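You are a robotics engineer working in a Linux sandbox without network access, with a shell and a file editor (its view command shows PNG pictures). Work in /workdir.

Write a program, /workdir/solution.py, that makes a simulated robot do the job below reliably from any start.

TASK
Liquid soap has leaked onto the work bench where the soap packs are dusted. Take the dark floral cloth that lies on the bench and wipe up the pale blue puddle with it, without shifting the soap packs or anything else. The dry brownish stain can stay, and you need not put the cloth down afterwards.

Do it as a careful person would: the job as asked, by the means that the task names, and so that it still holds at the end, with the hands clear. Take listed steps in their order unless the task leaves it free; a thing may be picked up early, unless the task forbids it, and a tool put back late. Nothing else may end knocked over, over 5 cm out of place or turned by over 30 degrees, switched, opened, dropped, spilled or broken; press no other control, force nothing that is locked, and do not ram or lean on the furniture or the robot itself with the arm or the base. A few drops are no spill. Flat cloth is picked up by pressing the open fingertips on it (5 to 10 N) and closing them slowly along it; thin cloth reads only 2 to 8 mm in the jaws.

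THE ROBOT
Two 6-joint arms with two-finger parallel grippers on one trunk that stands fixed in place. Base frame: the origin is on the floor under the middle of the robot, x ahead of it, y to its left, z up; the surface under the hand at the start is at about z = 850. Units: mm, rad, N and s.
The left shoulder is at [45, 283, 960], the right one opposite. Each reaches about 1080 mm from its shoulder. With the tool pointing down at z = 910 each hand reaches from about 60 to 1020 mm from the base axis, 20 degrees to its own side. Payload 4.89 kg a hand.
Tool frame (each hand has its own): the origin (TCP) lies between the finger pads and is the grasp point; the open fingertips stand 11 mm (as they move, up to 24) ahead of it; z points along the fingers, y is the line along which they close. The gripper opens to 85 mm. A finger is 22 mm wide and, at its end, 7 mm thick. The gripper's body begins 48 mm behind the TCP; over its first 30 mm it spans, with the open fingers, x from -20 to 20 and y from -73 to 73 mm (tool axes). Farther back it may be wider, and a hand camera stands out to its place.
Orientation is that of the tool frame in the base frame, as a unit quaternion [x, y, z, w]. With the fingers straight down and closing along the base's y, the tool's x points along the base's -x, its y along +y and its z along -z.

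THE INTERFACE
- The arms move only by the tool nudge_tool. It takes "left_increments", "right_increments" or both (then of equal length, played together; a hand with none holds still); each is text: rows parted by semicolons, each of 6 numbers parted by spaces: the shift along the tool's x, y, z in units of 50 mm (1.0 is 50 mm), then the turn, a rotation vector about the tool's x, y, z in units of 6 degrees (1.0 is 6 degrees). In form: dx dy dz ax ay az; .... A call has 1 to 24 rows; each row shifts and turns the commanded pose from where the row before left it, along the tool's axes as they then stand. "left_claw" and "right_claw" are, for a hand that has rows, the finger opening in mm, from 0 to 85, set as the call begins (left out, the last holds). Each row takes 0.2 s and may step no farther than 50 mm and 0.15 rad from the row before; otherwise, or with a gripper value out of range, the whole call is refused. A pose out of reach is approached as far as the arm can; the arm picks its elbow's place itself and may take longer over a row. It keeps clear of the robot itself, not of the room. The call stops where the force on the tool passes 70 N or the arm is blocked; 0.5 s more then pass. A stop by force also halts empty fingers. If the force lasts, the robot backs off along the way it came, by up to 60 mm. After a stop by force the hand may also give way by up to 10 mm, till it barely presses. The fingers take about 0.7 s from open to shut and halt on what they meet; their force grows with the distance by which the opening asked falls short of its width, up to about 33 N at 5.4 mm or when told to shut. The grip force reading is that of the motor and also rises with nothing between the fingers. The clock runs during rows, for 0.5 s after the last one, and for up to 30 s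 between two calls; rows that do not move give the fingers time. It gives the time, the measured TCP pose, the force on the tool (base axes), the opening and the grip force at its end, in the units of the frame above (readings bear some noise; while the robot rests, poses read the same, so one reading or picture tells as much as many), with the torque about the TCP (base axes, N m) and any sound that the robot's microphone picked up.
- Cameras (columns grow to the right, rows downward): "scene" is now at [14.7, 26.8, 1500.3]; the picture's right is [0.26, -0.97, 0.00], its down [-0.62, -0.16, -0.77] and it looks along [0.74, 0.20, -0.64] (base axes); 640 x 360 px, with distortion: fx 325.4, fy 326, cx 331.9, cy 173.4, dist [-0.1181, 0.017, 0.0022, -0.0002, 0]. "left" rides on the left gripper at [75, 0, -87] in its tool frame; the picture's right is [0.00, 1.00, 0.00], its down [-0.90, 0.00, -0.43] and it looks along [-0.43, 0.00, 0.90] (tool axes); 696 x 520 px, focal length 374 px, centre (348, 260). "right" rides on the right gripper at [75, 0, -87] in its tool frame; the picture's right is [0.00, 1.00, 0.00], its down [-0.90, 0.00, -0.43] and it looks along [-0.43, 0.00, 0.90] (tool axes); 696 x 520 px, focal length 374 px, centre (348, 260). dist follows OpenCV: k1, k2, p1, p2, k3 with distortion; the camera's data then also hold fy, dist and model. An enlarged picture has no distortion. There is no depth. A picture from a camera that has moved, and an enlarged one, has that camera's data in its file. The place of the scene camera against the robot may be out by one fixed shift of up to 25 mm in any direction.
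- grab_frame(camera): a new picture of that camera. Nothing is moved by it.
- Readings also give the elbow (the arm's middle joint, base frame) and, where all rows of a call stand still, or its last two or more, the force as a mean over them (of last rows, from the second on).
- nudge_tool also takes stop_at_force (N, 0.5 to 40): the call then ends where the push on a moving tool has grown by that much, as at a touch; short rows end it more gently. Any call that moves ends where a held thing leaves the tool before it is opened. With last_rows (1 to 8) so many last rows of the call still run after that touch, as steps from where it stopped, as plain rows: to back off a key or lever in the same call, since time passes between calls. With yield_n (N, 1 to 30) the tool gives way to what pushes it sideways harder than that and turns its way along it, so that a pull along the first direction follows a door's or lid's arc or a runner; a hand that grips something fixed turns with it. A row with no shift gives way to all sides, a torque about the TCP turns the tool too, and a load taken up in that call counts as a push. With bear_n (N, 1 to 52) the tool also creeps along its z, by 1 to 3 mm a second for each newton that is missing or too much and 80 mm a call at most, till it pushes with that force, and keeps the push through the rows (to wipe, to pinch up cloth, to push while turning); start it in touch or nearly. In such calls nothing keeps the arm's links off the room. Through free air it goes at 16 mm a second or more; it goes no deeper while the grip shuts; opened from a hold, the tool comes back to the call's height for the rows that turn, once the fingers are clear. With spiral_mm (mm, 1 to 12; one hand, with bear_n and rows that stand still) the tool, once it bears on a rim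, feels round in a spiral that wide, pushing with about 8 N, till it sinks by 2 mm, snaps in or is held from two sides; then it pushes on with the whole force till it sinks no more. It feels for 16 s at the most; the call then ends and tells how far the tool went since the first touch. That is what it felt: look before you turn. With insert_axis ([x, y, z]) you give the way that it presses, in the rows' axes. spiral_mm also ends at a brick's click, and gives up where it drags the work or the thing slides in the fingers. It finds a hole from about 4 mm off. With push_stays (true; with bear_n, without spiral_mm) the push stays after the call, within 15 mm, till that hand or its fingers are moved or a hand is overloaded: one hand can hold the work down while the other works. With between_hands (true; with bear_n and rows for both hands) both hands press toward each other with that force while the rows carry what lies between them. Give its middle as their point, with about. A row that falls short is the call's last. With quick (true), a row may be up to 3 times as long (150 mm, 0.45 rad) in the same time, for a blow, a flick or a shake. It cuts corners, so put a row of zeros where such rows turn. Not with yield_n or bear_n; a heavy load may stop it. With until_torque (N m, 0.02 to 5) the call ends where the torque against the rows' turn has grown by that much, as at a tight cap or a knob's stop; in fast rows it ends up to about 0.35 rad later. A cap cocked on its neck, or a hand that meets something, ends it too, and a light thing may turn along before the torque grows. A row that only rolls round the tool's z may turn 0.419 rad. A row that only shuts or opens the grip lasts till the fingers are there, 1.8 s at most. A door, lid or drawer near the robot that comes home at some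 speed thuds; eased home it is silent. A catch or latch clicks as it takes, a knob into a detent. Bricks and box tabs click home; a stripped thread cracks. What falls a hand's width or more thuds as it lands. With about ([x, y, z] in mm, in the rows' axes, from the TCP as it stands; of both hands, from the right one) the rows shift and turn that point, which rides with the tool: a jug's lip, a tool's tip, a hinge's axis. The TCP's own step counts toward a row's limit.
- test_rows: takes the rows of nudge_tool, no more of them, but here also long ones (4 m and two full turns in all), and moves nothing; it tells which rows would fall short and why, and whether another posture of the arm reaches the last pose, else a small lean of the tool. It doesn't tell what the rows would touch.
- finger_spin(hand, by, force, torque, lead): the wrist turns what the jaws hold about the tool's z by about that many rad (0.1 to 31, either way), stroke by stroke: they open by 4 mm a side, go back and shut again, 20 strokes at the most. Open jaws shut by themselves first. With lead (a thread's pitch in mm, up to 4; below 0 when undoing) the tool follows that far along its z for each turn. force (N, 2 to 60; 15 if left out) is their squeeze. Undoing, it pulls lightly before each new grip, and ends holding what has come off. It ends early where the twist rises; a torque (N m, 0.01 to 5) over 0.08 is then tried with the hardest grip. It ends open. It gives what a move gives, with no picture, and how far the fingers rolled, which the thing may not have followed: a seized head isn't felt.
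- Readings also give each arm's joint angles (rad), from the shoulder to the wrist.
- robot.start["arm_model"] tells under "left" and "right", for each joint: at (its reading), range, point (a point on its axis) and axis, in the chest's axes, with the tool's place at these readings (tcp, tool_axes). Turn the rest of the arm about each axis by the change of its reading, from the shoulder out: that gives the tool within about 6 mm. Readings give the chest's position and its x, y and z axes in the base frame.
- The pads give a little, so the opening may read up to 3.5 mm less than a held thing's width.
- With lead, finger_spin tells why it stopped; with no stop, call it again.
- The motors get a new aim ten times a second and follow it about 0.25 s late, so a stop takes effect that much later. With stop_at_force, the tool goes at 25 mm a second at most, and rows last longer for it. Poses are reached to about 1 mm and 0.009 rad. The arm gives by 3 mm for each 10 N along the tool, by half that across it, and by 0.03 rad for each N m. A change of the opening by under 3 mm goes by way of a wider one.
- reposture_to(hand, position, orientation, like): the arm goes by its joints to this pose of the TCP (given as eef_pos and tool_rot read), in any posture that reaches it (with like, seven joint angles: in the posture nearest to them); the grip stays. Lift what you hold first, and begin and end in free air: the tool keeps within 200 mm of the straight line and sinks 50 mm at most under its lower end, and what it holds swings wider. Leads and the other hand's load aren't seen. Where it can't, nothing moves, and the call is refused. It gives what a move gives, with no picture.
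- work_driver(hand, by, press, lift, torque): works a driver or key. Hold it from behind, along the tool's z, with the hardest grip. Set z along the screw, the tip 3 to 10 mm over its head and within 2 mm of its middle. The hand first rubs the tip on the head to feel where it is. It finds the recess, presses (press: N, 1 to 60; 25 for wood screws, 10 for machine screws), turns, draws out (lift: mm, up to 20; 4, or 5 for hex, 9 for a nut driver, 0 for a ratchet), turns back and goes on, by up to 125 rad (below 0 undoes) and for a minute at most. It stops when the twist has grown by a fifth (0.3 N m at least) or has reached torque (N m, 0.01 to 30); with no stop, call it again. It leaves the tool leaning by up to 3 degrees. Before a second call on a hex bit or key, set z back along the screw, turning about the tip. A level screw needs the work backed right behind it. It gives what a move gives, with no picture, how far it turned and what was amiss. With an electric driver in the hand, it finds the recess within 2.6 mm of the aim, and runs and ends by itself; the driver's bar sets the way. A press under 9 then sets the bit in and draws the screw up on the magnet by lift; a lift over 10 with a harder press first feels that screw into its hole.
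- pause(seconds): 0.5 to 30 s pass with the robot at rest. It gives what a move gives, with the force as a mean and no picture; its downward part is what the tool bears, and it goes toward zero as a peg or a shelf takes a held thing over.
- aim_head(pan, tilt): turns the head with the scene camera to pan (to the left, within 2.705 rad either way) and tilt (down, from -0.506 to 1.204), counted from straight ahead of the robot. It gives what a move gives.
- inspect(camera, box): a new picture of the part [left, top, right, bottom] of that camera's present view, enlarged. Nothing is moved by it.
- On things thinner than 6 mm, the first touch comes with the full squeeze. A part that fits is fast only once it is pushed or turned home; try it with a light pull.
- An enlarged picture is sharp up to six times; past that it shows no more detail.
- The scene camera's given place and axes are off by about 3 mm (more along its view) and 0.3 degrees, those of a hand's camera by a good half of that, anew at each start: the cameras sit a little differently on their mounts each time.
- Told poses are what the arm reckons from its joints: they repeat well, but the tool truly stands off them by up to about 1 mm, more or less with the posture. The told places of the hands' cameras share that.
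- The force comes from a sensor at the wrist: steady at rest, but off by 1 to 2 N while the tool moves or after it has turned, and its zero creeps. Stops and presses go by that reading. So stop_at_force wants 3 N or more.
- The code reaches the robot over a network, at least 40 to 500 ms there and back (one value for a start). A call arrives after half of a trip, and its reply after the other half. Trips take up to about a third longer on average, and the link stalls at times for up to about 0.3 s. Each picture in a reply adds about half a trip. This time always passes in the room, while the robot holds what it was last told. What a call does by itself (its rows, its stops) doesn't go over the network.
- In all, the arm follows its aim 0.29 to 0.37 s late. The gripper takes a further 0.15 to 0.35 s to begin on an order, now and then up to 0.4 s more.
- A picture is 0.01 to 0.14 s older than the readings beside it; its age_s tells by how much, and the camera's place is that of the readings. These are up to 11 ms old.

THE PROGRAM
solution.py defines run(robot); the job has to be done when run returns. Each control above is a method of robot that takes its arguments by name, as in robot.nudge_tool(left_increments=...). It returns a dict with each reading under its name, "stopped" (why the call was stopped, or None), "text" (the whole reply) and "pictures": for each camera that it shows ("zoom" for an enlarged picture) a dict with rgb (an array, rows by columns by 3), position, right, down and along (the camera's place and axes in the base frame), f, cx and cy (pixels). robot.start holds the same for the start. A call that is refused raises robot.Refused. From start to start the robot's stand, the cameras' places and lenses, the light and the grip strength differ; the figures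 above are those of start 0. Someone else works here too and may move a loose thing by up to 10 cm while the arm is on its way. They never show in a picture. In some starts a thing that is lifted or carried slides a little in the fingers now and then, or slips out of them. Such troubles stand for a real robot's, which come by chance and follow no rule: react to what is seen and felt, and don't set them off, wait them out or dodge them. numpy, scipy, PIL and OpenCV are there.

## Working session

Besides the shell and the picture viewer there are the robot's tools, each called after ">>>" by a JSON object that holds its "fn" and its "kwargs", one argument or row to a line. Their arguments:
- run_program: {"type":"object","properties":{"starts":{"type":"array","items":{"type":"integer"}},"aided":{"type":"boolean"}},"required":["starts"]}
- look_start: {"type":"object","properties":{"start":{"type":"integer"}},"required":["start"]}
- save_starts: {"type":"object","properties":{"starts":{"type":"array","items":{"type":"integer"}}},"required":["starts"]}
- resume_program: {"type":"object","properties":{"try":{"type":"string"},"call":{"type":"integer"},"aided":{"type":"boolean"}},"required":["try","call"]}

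Start 0 reads:
time_s: 0.0
left_eef_pos: [648.5, 221.3, 1039.0]
left_tool_rot: [0.0, 1.0, 0.0, 0.0]
left_contact_force: [0.0, 0.0, 0.0]
left_moment: [0.0, 0.0, 0.0]
left_grip_width: 85.3
left_grip_force: 0.0
left_joint angles: [0.108, 0.297, 0.0, 1.494, 1.791, 1.571, 0.108]
left_elbow: [182.8, 399.9, 1366.9]
right_eef_pos: [613.2, -356.6, 1072.9]
right_tool_rot: [0.0, 1.0, -0.001, 0.0]
right_contact_force: [0.0, 0.0, 0.0]
right_moment: [0.0, 0.0, 0.0]
right_grip_width: 85.3
right_grip_force: 0.0
right_joint angles: [-0.129, 0.127, 0.0, 1.614, 1.742, 1.573, -0.127]
right_elbow: [115.1, -420.1, 1381.8]
chest position: [0.1, 0.1, 960.0]
chest axes: [[1.0, 0.0, 0.0], [0.0, 1.0, 0.0], [0.0, 0.0, 1.0]]
head pan, tilt: [0.26, 0.698]
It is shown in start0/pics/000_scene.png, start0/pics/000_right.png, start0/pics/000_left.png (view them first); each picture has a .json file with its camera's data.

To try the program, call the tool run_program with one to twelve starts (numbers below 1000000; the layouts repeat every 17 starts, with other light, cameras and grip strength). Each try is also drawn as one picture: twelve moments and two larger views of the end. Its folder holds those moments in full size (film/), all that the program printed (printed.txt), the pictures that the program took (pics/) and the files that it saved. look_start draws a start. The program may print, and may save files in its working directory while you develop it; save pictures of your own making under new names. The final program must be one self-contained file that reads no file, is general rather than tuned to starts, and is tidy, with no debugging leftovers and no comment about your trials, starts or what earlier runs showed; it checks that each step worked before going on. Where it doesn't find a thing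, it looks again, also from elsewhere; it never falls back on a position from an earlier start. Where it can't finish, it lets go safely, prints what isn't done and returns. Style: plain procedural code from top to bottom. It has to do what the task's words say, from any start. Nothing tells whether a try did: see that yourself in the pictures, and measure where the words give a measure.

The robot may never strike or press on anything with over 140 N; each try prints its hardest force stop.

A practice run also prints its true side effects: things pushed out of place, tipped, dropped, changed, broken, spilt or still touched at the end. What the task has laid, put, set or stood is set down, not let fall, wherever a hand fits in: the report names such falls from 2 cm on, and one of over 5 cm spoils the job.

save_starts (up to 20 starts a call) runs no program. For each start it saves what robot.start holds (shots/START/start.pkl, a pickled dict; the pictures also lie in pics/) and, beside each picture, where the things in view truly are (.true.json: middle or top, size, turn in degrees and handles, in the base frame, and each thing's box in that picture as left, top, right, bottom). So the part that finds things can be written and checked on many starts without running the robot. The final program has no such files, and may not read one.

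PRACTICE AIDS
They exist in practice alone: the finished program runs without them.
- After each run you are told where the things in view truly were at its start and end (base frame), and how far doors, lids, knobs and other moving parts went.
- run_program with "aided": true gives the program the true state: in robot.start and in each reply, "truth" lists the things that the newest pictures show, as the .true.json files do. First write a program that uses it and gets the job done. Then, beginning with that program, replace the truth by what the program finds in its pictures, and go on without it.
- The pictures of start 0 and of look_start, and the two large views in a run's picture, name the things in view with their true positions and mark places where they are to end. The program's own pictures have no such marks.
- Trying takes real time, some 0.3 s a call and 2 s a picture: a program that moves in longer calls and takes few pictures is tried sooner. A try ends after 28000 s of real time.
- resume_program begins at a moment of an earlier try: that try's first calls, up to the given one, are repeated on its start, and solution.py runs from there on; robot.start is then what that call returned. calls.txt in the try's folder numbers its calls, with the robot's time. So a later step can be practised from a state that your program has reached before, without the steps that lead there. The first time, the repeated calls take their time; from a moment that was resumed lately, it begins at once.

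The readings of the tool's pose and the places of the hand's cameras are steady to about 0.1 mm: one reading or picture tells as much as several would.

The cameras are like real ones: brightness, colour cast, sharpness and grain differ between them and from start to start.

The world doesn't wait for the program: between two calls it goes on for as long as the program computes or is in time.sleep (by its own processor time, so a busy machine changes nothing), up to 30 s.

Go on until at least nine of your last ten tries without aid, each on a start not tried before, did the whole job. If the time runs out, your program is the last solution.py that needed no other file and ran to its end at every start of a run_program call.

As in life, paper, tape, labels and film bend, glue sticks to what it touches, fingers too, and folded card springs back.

```bash
cd /workdir; ls -laR . | head -50; cat start0/pics/*.json; nproc; free -g
```

```text
.:
total 16
drwxr-xr-x  4 agent agent 4096 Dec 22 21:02 .
drwxr-xr-x 22 root  root  4096 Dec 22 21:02 ..
drwxr-xr-x  2 agent agent 4096 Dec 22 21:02 pics
drwxr-xr-x  3 agent agent 4096 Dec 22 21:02 start0

./pics:
total 8
drwxr-xr-x 2 agent agent 4096 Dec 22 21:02 .
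drwxr-xr-x 4 agent agent 4096 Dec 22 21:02 ..

./start0:
total 12
drwxr-xr-x 3 agent agent 4096 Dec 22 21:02 .
drwxr-xr-x 4 agent agent 4096 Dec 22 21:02 ..
drwxr-xr-x 2 agent agent 4096 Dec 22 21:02 pics

./start0/pics:
total 1320
drwxr-xr-x 2 agent agent   4096 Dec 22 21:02 .
drwxr-xr-x 3 agent agent   4096 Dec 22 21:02 ..
-rw-r--r-- 1 agent agent    193 Jan  1  1970 000_left.json
-rw-r--r-- 1 agent agent 470149 Jan  1  1970 000_left.png
-rw-r--r-- 1 agent agent    193 Jan  1  1970 000_right.json
-rw-r--r-- 1 agent agent 451501 Jan  1  1970 000_right.png
-rw-r--r-- 1 agent agent    271 Jan  1  1970 000_scene.json
-rw-r--r-- 1 agent agent 402017 Jan  1  1970 000_scene.png
{"position": [572.9, 221.1, 1125.9], "right": [0.0007, 1.0, -0.0009], "down": [0.9023, -0.0002, 0.431], "along": [0.431, -0.0012, -0.9023], "f": 374.5, "cx": 348.0, "cy": 260.0, "age_s": 0.122}{"position": [538.5, -356.3, 1160.1], "right": [0.0011, 1.0, -0.0024], "down": [0.9024, 0.0001, 0.431], "along": [0.431, -0.0026, -0.9024], "f": 374.5, "cx": 348.0, "cy": 260.0, "age_s": 0.121}{"position": [14.7, 26.8, 1500.3], "right": [0.2565, -0.9666, 0.0], "down": [-0.6207, -0.1647, -0.7665], "along": [0.7409, 0.1966, -0.6422], "f": 325.4, "cx": 331.9, "cy": 173.4, "fy": 326.0, "dist": [-0.1181, 0.017, 0.0022, -0.0002, 0], "model": "radial", "age_s": 0.11}2
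               total        used        free      shared  buff/cache   available
Mem:               3           0           3           0           0           3
Swap:              0           0           0
```

View /workdir/start0/pics/000_scene.png

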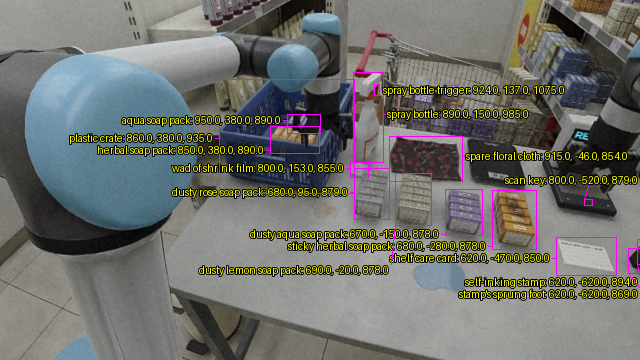

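View /workdir/start0/pics/000_left.png

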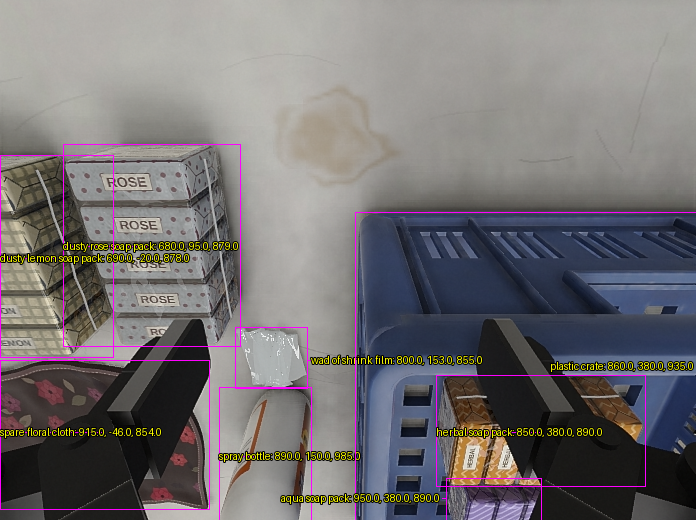

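View /workdir/start0/pics/000_right.png

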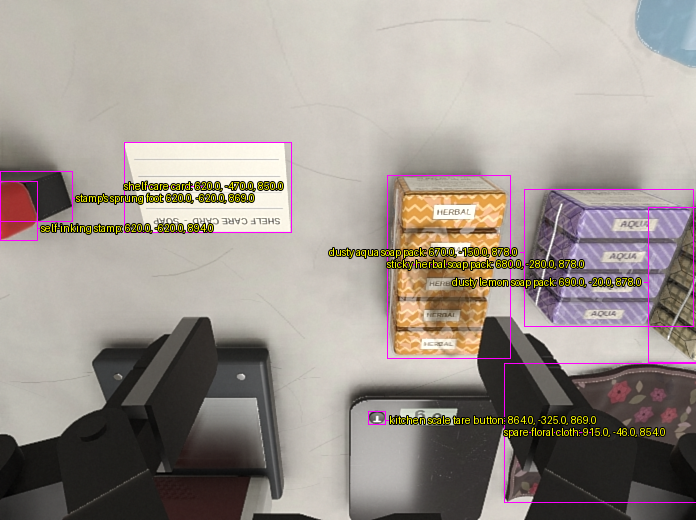

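>>> {"fn": "save_starts", "kwargs": {
  "starts": [0,1,2,3,4,5,6,7,8,9,10,11,12,13,14,15,16]
}}

```text
shots/0: start.pkl, pics/000_scene.true.json, pics/000_right.true.json, pics/000_left.true.json
shots/1: start.pkl, pics/000_scene.true.json, pics/000_right.true.json, pics/000_left.true.json
shots/2: start.pkl, pics/000_scene.true.json, pics/000_right.true.json, pics/000_left.true.json
shots/3: start.pkl, pics/000_scene.true.json, pics/000_right.true.json, pics/000_left.true.json
shots/4: start.pkl, pics/000_scene.true.json, pics/000_right.true.json, pics/000_left.true.json
shots/5: start.pkl, pics/000_scene.true.json, pics/000_right.true.json, pics/000_left.true.json
shots/6: start.pkl, pics/000_scene.true.json, pics/000_right.true.json, pics/000_left.true.json
shots/7: start.pkl, pics/000_scene.true.json, pics/000_right.true.json, pics/000_left.true.json
shots/8: start.pkl, pics/000_scene.true.json, pics/000_right.true.json, pics/000_left.true.json
shots/9: start.pkl, pics/000_scene.true.json, pics/000_right.true.json, pics/000_left.true.json
shots/10: start.pkl, pics/000_scene.true.json, pics/000_right.true.json, pics/000_left.true.json
shots/11: start.pkl, pics/000_scene.true.json, pics/000_right.true.json, pics/000_left.true.json
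shots/12: start.pkl, pics/000_scene.true.json, pics/000_right.true.json, pics/000_left.true.json
shots/13: start.pkl, pics/000_scene.true.json, pics/000_right.true.json, pics/000_left.true.json
shots/14: start.pkl, pics/000_scene.true.json, pics/000_right.true.json, pics/000_left.true.json
shots/15: start.pkl, pics/000_scene.true.json, pics/000_right.true.json, pics/000_left.true.json
shots/16: start.pkl, pics/000_scene.true.json, pics/000_right.true.json, pics/000_left.true.json
```

```bash
cd /workdir; ls -R shots/0; cat shots/0/pics/000_scene.true.json; python3 -c "
import pickle
d=pickle.load(open('shots/0/start.pkl','rb'))
for k,v in d.items():
    if k=='pictures':
        for c,p in v.items(): print(c,{a:(b if a!='rgb' else b.shape) for a,b in p.items()})
    else: print(k,repr(v))
"
python3 -c "
import cv2,scipy,numpy,sys;print(cv2.__version__,scipy.__version__,numpy.__version__,sys.version)"; pip list 2>/dev/null
```

```text
shots/0:
pics
start.pkl

shots/0/pics:
000_left.json
000_left.png
000_left.true.json
000_right.json
000_right.png
000_right.true.json
000_scene.json
000_scene.png
000_scene.true.json
{"time_s": 0.0, "things": [{"name": "spare floral cloth", "centre": [915.0, -46.0, 854.0], "corners": [[817.0, 54.0, 853.0], [829.0, -159.0, 853.0], [1028.0, -152.0, 855.0], [1017.0, 60.0, 856.0]], "top_z": 857.0, "own_corners": [[1028.0, -152.0, 855.0], [1017.0, 60.0, 856.0], [817.0, 54.0, 853.0], [829.0, -159.0, 853.0]], "lies_open": 1.0, "box": [389, 136, 462, 181]}, {"name": "dusty rose soap pack", "centre": [680.0, 95.0, 879.0], "size": [72.0, 132.0, 59.0], "yaw": 90.0, "tilt": 0, "foot_top_z": [850.0, 909.0], "box": [354, 168, 389, 219]}, {"name": "sticky herbal soap pack", "centre": [680.0, -280.0, 878.0], "size": [76.0, 145.0, 56.0], "yaw": 90.0, "tilt":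 0, "foot_top_z": [850.0, 906.0], "box": [492, 190, 536, 249]}, {"name": "wad of shrink film", "centre": [800.0, 153.0, 855.0], "corners": [[774.0, 178.0, 854.0], [770.0, 124.0, 854.0], [832.0, 132.0, 855.0], [818.0, 184.0, 858.0]], "top_z": 863.0, "own_corners": [[783.0, 141.0, 850.0], [818.0, 184.0, 858.0], [827.0, 162.0, 859.0], [775.0, 122.0, 852.0]], "lies_open": 0.24, "box": [350, 162, 368, 177]}, {"name": "shelf care card", "centre": [620.0, -470.0, 850.0], "size": [127.0, 76.0, 0.0], "yaw": -90.0, "tilt": 0, "foot_top_z": [850.0, 850.0], "box": [556, 237, 616, 275]}, {"name": "spray bottle", "centre": [890.0, 150.0, 985.0], "size": [111.0, 58.0, 270.0], "yaw": 160.0, "tilt": 0, "foot_top_z": [850.0, 1120.0], "box": [353, 72, 383, 162]}, {"name": "dusty aqua soap pack", "centre": [670.0, -150.0, 878.0], "size": [81.0, 102.0, 56.0], "yaw": 90.0, "tilt": 0, "foot_top_z": [850.0, 906.0], "box": [445, 189, 482, 235]}, {"name": "spray bottle trigger", "centre": [924.0, 137.0, 1075.0], "handles": [[931.0, 135.0, 1070.0]], "moves": "turns", "axis": [0.34, 0.94, 0.0], "pivot": [921.0, 139.0, 1098.0], "now": -0.0, "shut_open": [0.0, 20.0], "box": [374, 84, 379, 95]}, {"name": "dusty lemon soap pack", "centre": [690.0, -20.0, 878.0], "size": [81.0, 138.0, 56.0], "yaw": 90.0, "tilt": 0, "foot_top_z": [850.0, 906.0], "box": [395, 173, 431, 225]}, {"name": "plastic crate", "centre": [860.0, 380.0, 935.0], "size": [400.0, 300.0, 170.0], "yaw": -180.0, "tilt": 0, "foot_top_z": [850.0, 1020.0], "handles": [[1055.0, 380.0, 1005.0], [665.0, 380.0, 1005.0]], "box": [219, 79, 354, 193]}, {"name": "herbal soap pack", "centre": [850.0, 380.0, 890.0], "size": [76.0, 145.0, 56.0], "yaw": 180.0, "tilt": 0, "foot_top_z": [862.0, 918.0], "box": [270, 126, 319, 153]}, {"name": "scan key", "centre":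 [800.0, -520.0, 879.0], "handles": [[800.0, -520.0, 880.0]], "moves": "slides", "axis": [0.0, 0.0, -1.0], "now": -0.0, "shut_open": [0.0, 2.0], "box": [584, 199, 592, 205]}, {"name": "self-inking stamp", "centre": [620.0, -620.0, 894.0], "size": [64.0, 36.0, 64.0], "yaw": -90.0, "tilt": 0, "foot_top_z": [862.0, 926.0], "box": [637, 239, 673, 264]}, {"name": "kitchen scale tare button", "centre": [864.0, -325.0, 869.0], "handles": [[864.0, -325.0, 871.0]], "moves": "slides", "axis": [0.0, 0.0, -1.0], "now": -0.0, "shut_open": [0.0, 2.0]}, {"name": "stamp's sprung foot", "centre": [620.0, -620.0, 869.0], "moves": "slides", "axis": [0.0, 0.0, 1.0], "now": -0.0, "shut_open": [0.0, 12.0], "box": [628, 248, 664, 273]}, {"name": "aqua soap pack", "centre": [950.0, 380.0, 890.0], "size": [81.0, 102.0, 56.0], "yaw": -180.0, "tilt": 0, "foot_top_z": [862.0, 918.0], "box": [287, 114, 320, 133]}]}stopped None
text 'time_s: 0.0\nleft_eef_pos: [648.5, 221.3, 1039.0]\nleft_tool_rot: [0.0, 1.0, 0.0, 0.0]\nleft_contact_force: [0.0, 0.0, 0.0]\nleft_moment: [0.0, 0.0, 0.0]\nleft_grip_width: 85.3\nleft_grip_force: 0.0\nleft_joint angles: [0.108, 0.297, 0.0, 1.494, 1.791, 1.571, 0.108]\nleft_elbow: [182.8, 399.9, 1366.9]\nright_eef_pos: [613.2, -356.6, 1072.9]\nright_tool_rot: [0.0, 1.0, -0.001, 0.0]\nright_contact_force: [0.0, 0.0, 0.0]\nright_moment: [0.0, 0.0, 0.0]\nright_grip_width: 85.3\nright_grip_force: 0.0\nright_joint angles: [-0.129, 0.127, 0.0, 1.614, 1.742, 1.573, -0.127]\nright_elbow: [115.1, -420.1, 1381.8]\nchest position: [0.1, 0.1, 960.0]\nchest axes: [[1.0, 0.0, 0.0], [0.0, 1.0, 0.0], [0.0, 0.0, 1.0]]\nhead pan, tilt: [0.26, 0.698]'
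time_s 0.0
left_eef_pos [648.5, 221.3, 1039.0]
left_tool_rot [0.0, 1.0, 0.0, 0.0]
left_contact_force [0.0, 0.0, 0.0]
left_moment [0.0, 0.0, 0.0]
left_grip_width 85.3
left_grip_force 0.0
left_joint angles [0.108, 0.297, 0.0, 1.494, 1.791, 1.571, 0.108]
left_elbow [182.8, 399.9, 1366.9]
right_eef_pos [613.2, -356.6, 1072.9]
right_tool_rot [0.0, 1.0, -0.001, 0.0]
right_contact_force [0.0, 0.0, 0.0]
right_moment [0.0, 0.0, 0.0]
right_grip_width 85.3
right_grip_force 0.0
right_joint angles [-0.129, 0.127, 0.0, 1.614, 1.742, 1.573, -0.127]
right_elbow [115.1, -420.1, 1381.8]
chest position [0.1, 0.1, 960.0]
chest axes [[1.0, 0.0, 0.0], [0.0, 1.0, 0.0], [0.0, 0.0, 1.0]]
head pan, tilt [0.26, 0.698]
scene {'position': array([  14.7,   26.8, 1500.3]), 'right': array([ 0.2565, -0.9666,  0.    ]), 'down': array([-0.6207, -0.1647, -0.7665]), 'along': array([ 0.7409,  0.1966, -0.6422]), 'f': 325.4, 'cx': 331.9, 'cy': 173.4, 'fy': 326.0, 'dist': array([-0.1181,  0.017 ,  0.0022, -0.0002,  0.    ]), 'model': 'radial', 'age_s': 0.11, 'rgb': (360, 640, 3)}
right {'position': array([ 538.5, -356.3, 1160.1]), 'right': array([ 0.0011,  1.    , -0.0024]), 'down': array([9.024e-01, 1.000e-04, 4.310e-01]), 'along': array([ 0.431 , -0.0026, -0.9024]), 'f': 374.5, 'cx': 348.0, 'cy': 260.0, 'age_s': 0.121, 'rgb': (520, 696, 3)}
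left {'position': array([ 572.9,  221.1, 1125.9]), 'right': array([ 7.e-04,  1.e+00, -9.e-04]), 'down': array([ 9.023e-01, -2.000e-04,  4.310e-01]), 'along': array([ 0.431 , -0.0012, -0.9023]), 'f': 374.5, 'cx': 348.0, 'cy': 260.0, 'age_s': 0.122, 'rgb': (520, 696, 3)}
arm_model {'left': {'at': [0.10821, 0.29618, 0.0, 1.4947, 1.79123, 1.57062, 0.10821], 'range': [[-2.96706, 2.96706], [-1.65806, 1.95477], [0.0, 0.0], [0.03491, 2.86234], [-1.15192, 4.76475], [-2.96706, 2.96706], [-3.05433, 3.05433]], 'point': [[60.0, 420.0, 0.0], [45.1, 282.8, 0.0], [45.1, 282.8, 0.0], [182.5, 399.6, 406.5], [562.9, 358.3, 320.9], [549.1, 232.0, 320.9], [648.6, 221.2, 221.0]], 'axis': [[0.0, 0.0, -1.0], [0.1081, 0.9941, 0.0], [0.0, 0.0, 0.0], [0.1081, 0.9941, 0.0], [-0.1081, -0.9941, 0.0], [0.9941, -0.1081, 0.0004], [-0.0004, 0.0001, 1.0]], 'slides': [False, False, False, False, False, False, False], 'tcp': [648.6, 221.2, 78.9], 'tool_axes': [[-1.0, 0.0001, -0.0004], [0.0001, 1.0, -0.0001], [0.0004, -0.0001, -1.0]]}, 'right': {'at': [-0.12846, 0.12758, 0.0, 1.61426, 1.74219, 1.57219, -0.12776], 'range': [[-2.96706, 2.96706], [-1.65806, 1.95477], [0.0, 0.0], [0.03491, 2.86234], [-1.15192, 4.76475], [-2.96706, 2.96706], [-3.05433, 3.05433]], 'point': [[60.0, -420.0, 0.0], [77.7, -283.1, 0.0], [77.7, -283.1, 0.0], [114.6, -420.0, 421.5], [497.6, -469.5, 354.8], [513.9, -343.5, 354.8], [613.1, -356.5, 254.8]], 'axis': [[0.0, 0.0, 1.0], [0.1282, 0.9918, 0.0], [0.0, 0.0, 0.0], [0.1282, 0.9918, 0.0], [-0.1282, -0.9918, 0.0], [-0.9918, 0.1282, -0.0002], [0.0, -0.0013, -1.0]], 'slides': [False, False, False, False, False, False, False], 'tcp': [613.1, -356.7, 112.7], 'tool_axes': [[-1.0, 0.0008, 0.0], [0.0008, 1.0, -0.0013], [0.0, -0.0013, -1.0]]}}
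4.12.0 1.16.1 2.3.5 3.13.15 (main, Aug  5 2026, 12:25:43) [GCC 15.3.0]
```

```bash
cd /workdir; mkdir -p dev; python3 -c "
import pickle,cv2,numpy as np
ims=[]
for s in range(17):
    d=pickle.load(open(f'shots/{s}/start.pkl','rb'))
    im=d['pictures']['scene']['rgb'][:,:,::-1].copy()
    cv2.putText(im,str(s),(10,30),0,1,(0,255,255),2)
    ims.append(im)
    print(s,im.shape,d['left_eef_pos'],d['right_eef_pos'],d['head pan, tilt'],d['chest position'],d['pictures']['scene']['position'])
ims.append(ims[0]*0)
for k in range(3):
    a=ims[6*k:6*k+6]
    cv2.imwrite(f'dev/m{k}.png',np.vstack([np.hstack(a[i:i+2]) for i in (0,2,4)]))
"
```

```text
0 (360, 640, 3) [648.5, 221.3, 1039.0] [613.2, -356.6, 1072.9] [0.26, 0.698] [0.1, 0.1, 960.0] [  14.7   26.8 1500.3]
1 (360, 640, 3) [617.3, 306.1, 1139.0] [520.0, -208.5, 1102.7] [0.223, 0.639] [0.1, -0.0, 960.1] [  18.6   23.8 1506.5]
2 (360, 640, 3) [645.7, 184.6, 1066.2] [620.5, -296.1, 1136.0] [-0.351, 0.934] [-0.1, 0.1, 960.0] [  -2.9  -30.4 1477.4]
3 (360, 640, 3) [600.5, 238.9, 1100.9] [499.1, -255.4, 1050.7] [-0.204, 0.887] [0.2, -0.1, 960.2] [   4.1  -18.7 1481.7]
4 (360, 640, 3) [482.1, 285.6, 1131.4] [577.6, -276.6, 1087.5] [0.099, 0.735] [-0.1, 0.0, 959.9] [  15.6   10.1 1496.4]
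5 (360, 640, 3) [630.2, 210.8, 1051.7] [627.4, -226.4, 1094.7] [-0.281, 0.681] [-0.0, 0.1, 960.0] [  15.   -29.2 1502.2]
6 (360, 640, 3) [598.1, 156.7, 1060.9] [610.3, -304.7, 1140.2] [0.307, 0.937] [-0.0, -0.1, 959.9] [  -1.9   26.7 1477.2]
7 (360, 640, 3) [521.4, 206.5, 1085.6] [621.6, -193.1, 1041.9] [0.138, 0.731] [-0.2, 0.1, 960.1] [  15.3   14.  1496.8]
8 (360, 640, 3) [630.7, 260.0, 1080.2] [578.8, -225.9, 1104.1] [0.143, 0.848] [-0.2, -0.1, 960.1] [   7.8   13.4 1485.2]
9 (360, 640, 3) [545.1, 130.5, 1136.6] [646.4, -420.7, 1065.8] [-0.154, 0.782] [0.0, 0.0, 959.8] [  12.   -15.1 1491.6]
10 (360, 640, 3) [523.0, 302.1, 1135.8] [600.7, -262.6, 1055.2] [-0.08, 0.688] [0.1, 0.1, 960.1] [  18.4   -8.4 1501.4]
11 (360, 640, 3) [539.5, 151.8, 1138.3] [531.0, -296.7, 1062.1] [-0.227, 0.831] [-0.1, -0.0, 959.9] [   7.6  -21.7 1486.9]
12 (360, 640, 3) [507.7, 237.3, 1140.2] [602.2, -197.1, 1078.0] [0.419, 0.654] [0.1, 0.2, 960.1] [  11.2   43.3 1504.9]
13 (360, 640, 3) [579.1, 179.0, 1089.8] [517.8, -214.7, 1076.5] [-0.243, 0.944] [0.1, -0.0, 959.9] [-9.0000e-01 -2.1000e+01  1.4764e+03]
14 (360, 640, 3) [583.8, 186.4, 1063.7] [595.6, -319.1, 1040.1] [0.164, 0.75] [-0.0, -0.1, 959.9] [  13.7   16.5 1494.8]
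15 (360, 640, 3) [524.8, 196.4, 1144.8] [521.7, -204.9, 1097.5] [-0.01, 0.609] [0.0, -0.0, 960.0] [ 2.2600e+01 -1.1000e+00  1.5097e+03]
16 (360, 640, 3) [539.0, 153.8, 1088.5] [504.2, -244.7, 1126.9] [-0.122, 0.862] [0.1, 0.0, 960.0] [   7.1  -11.4 1484. ]
```

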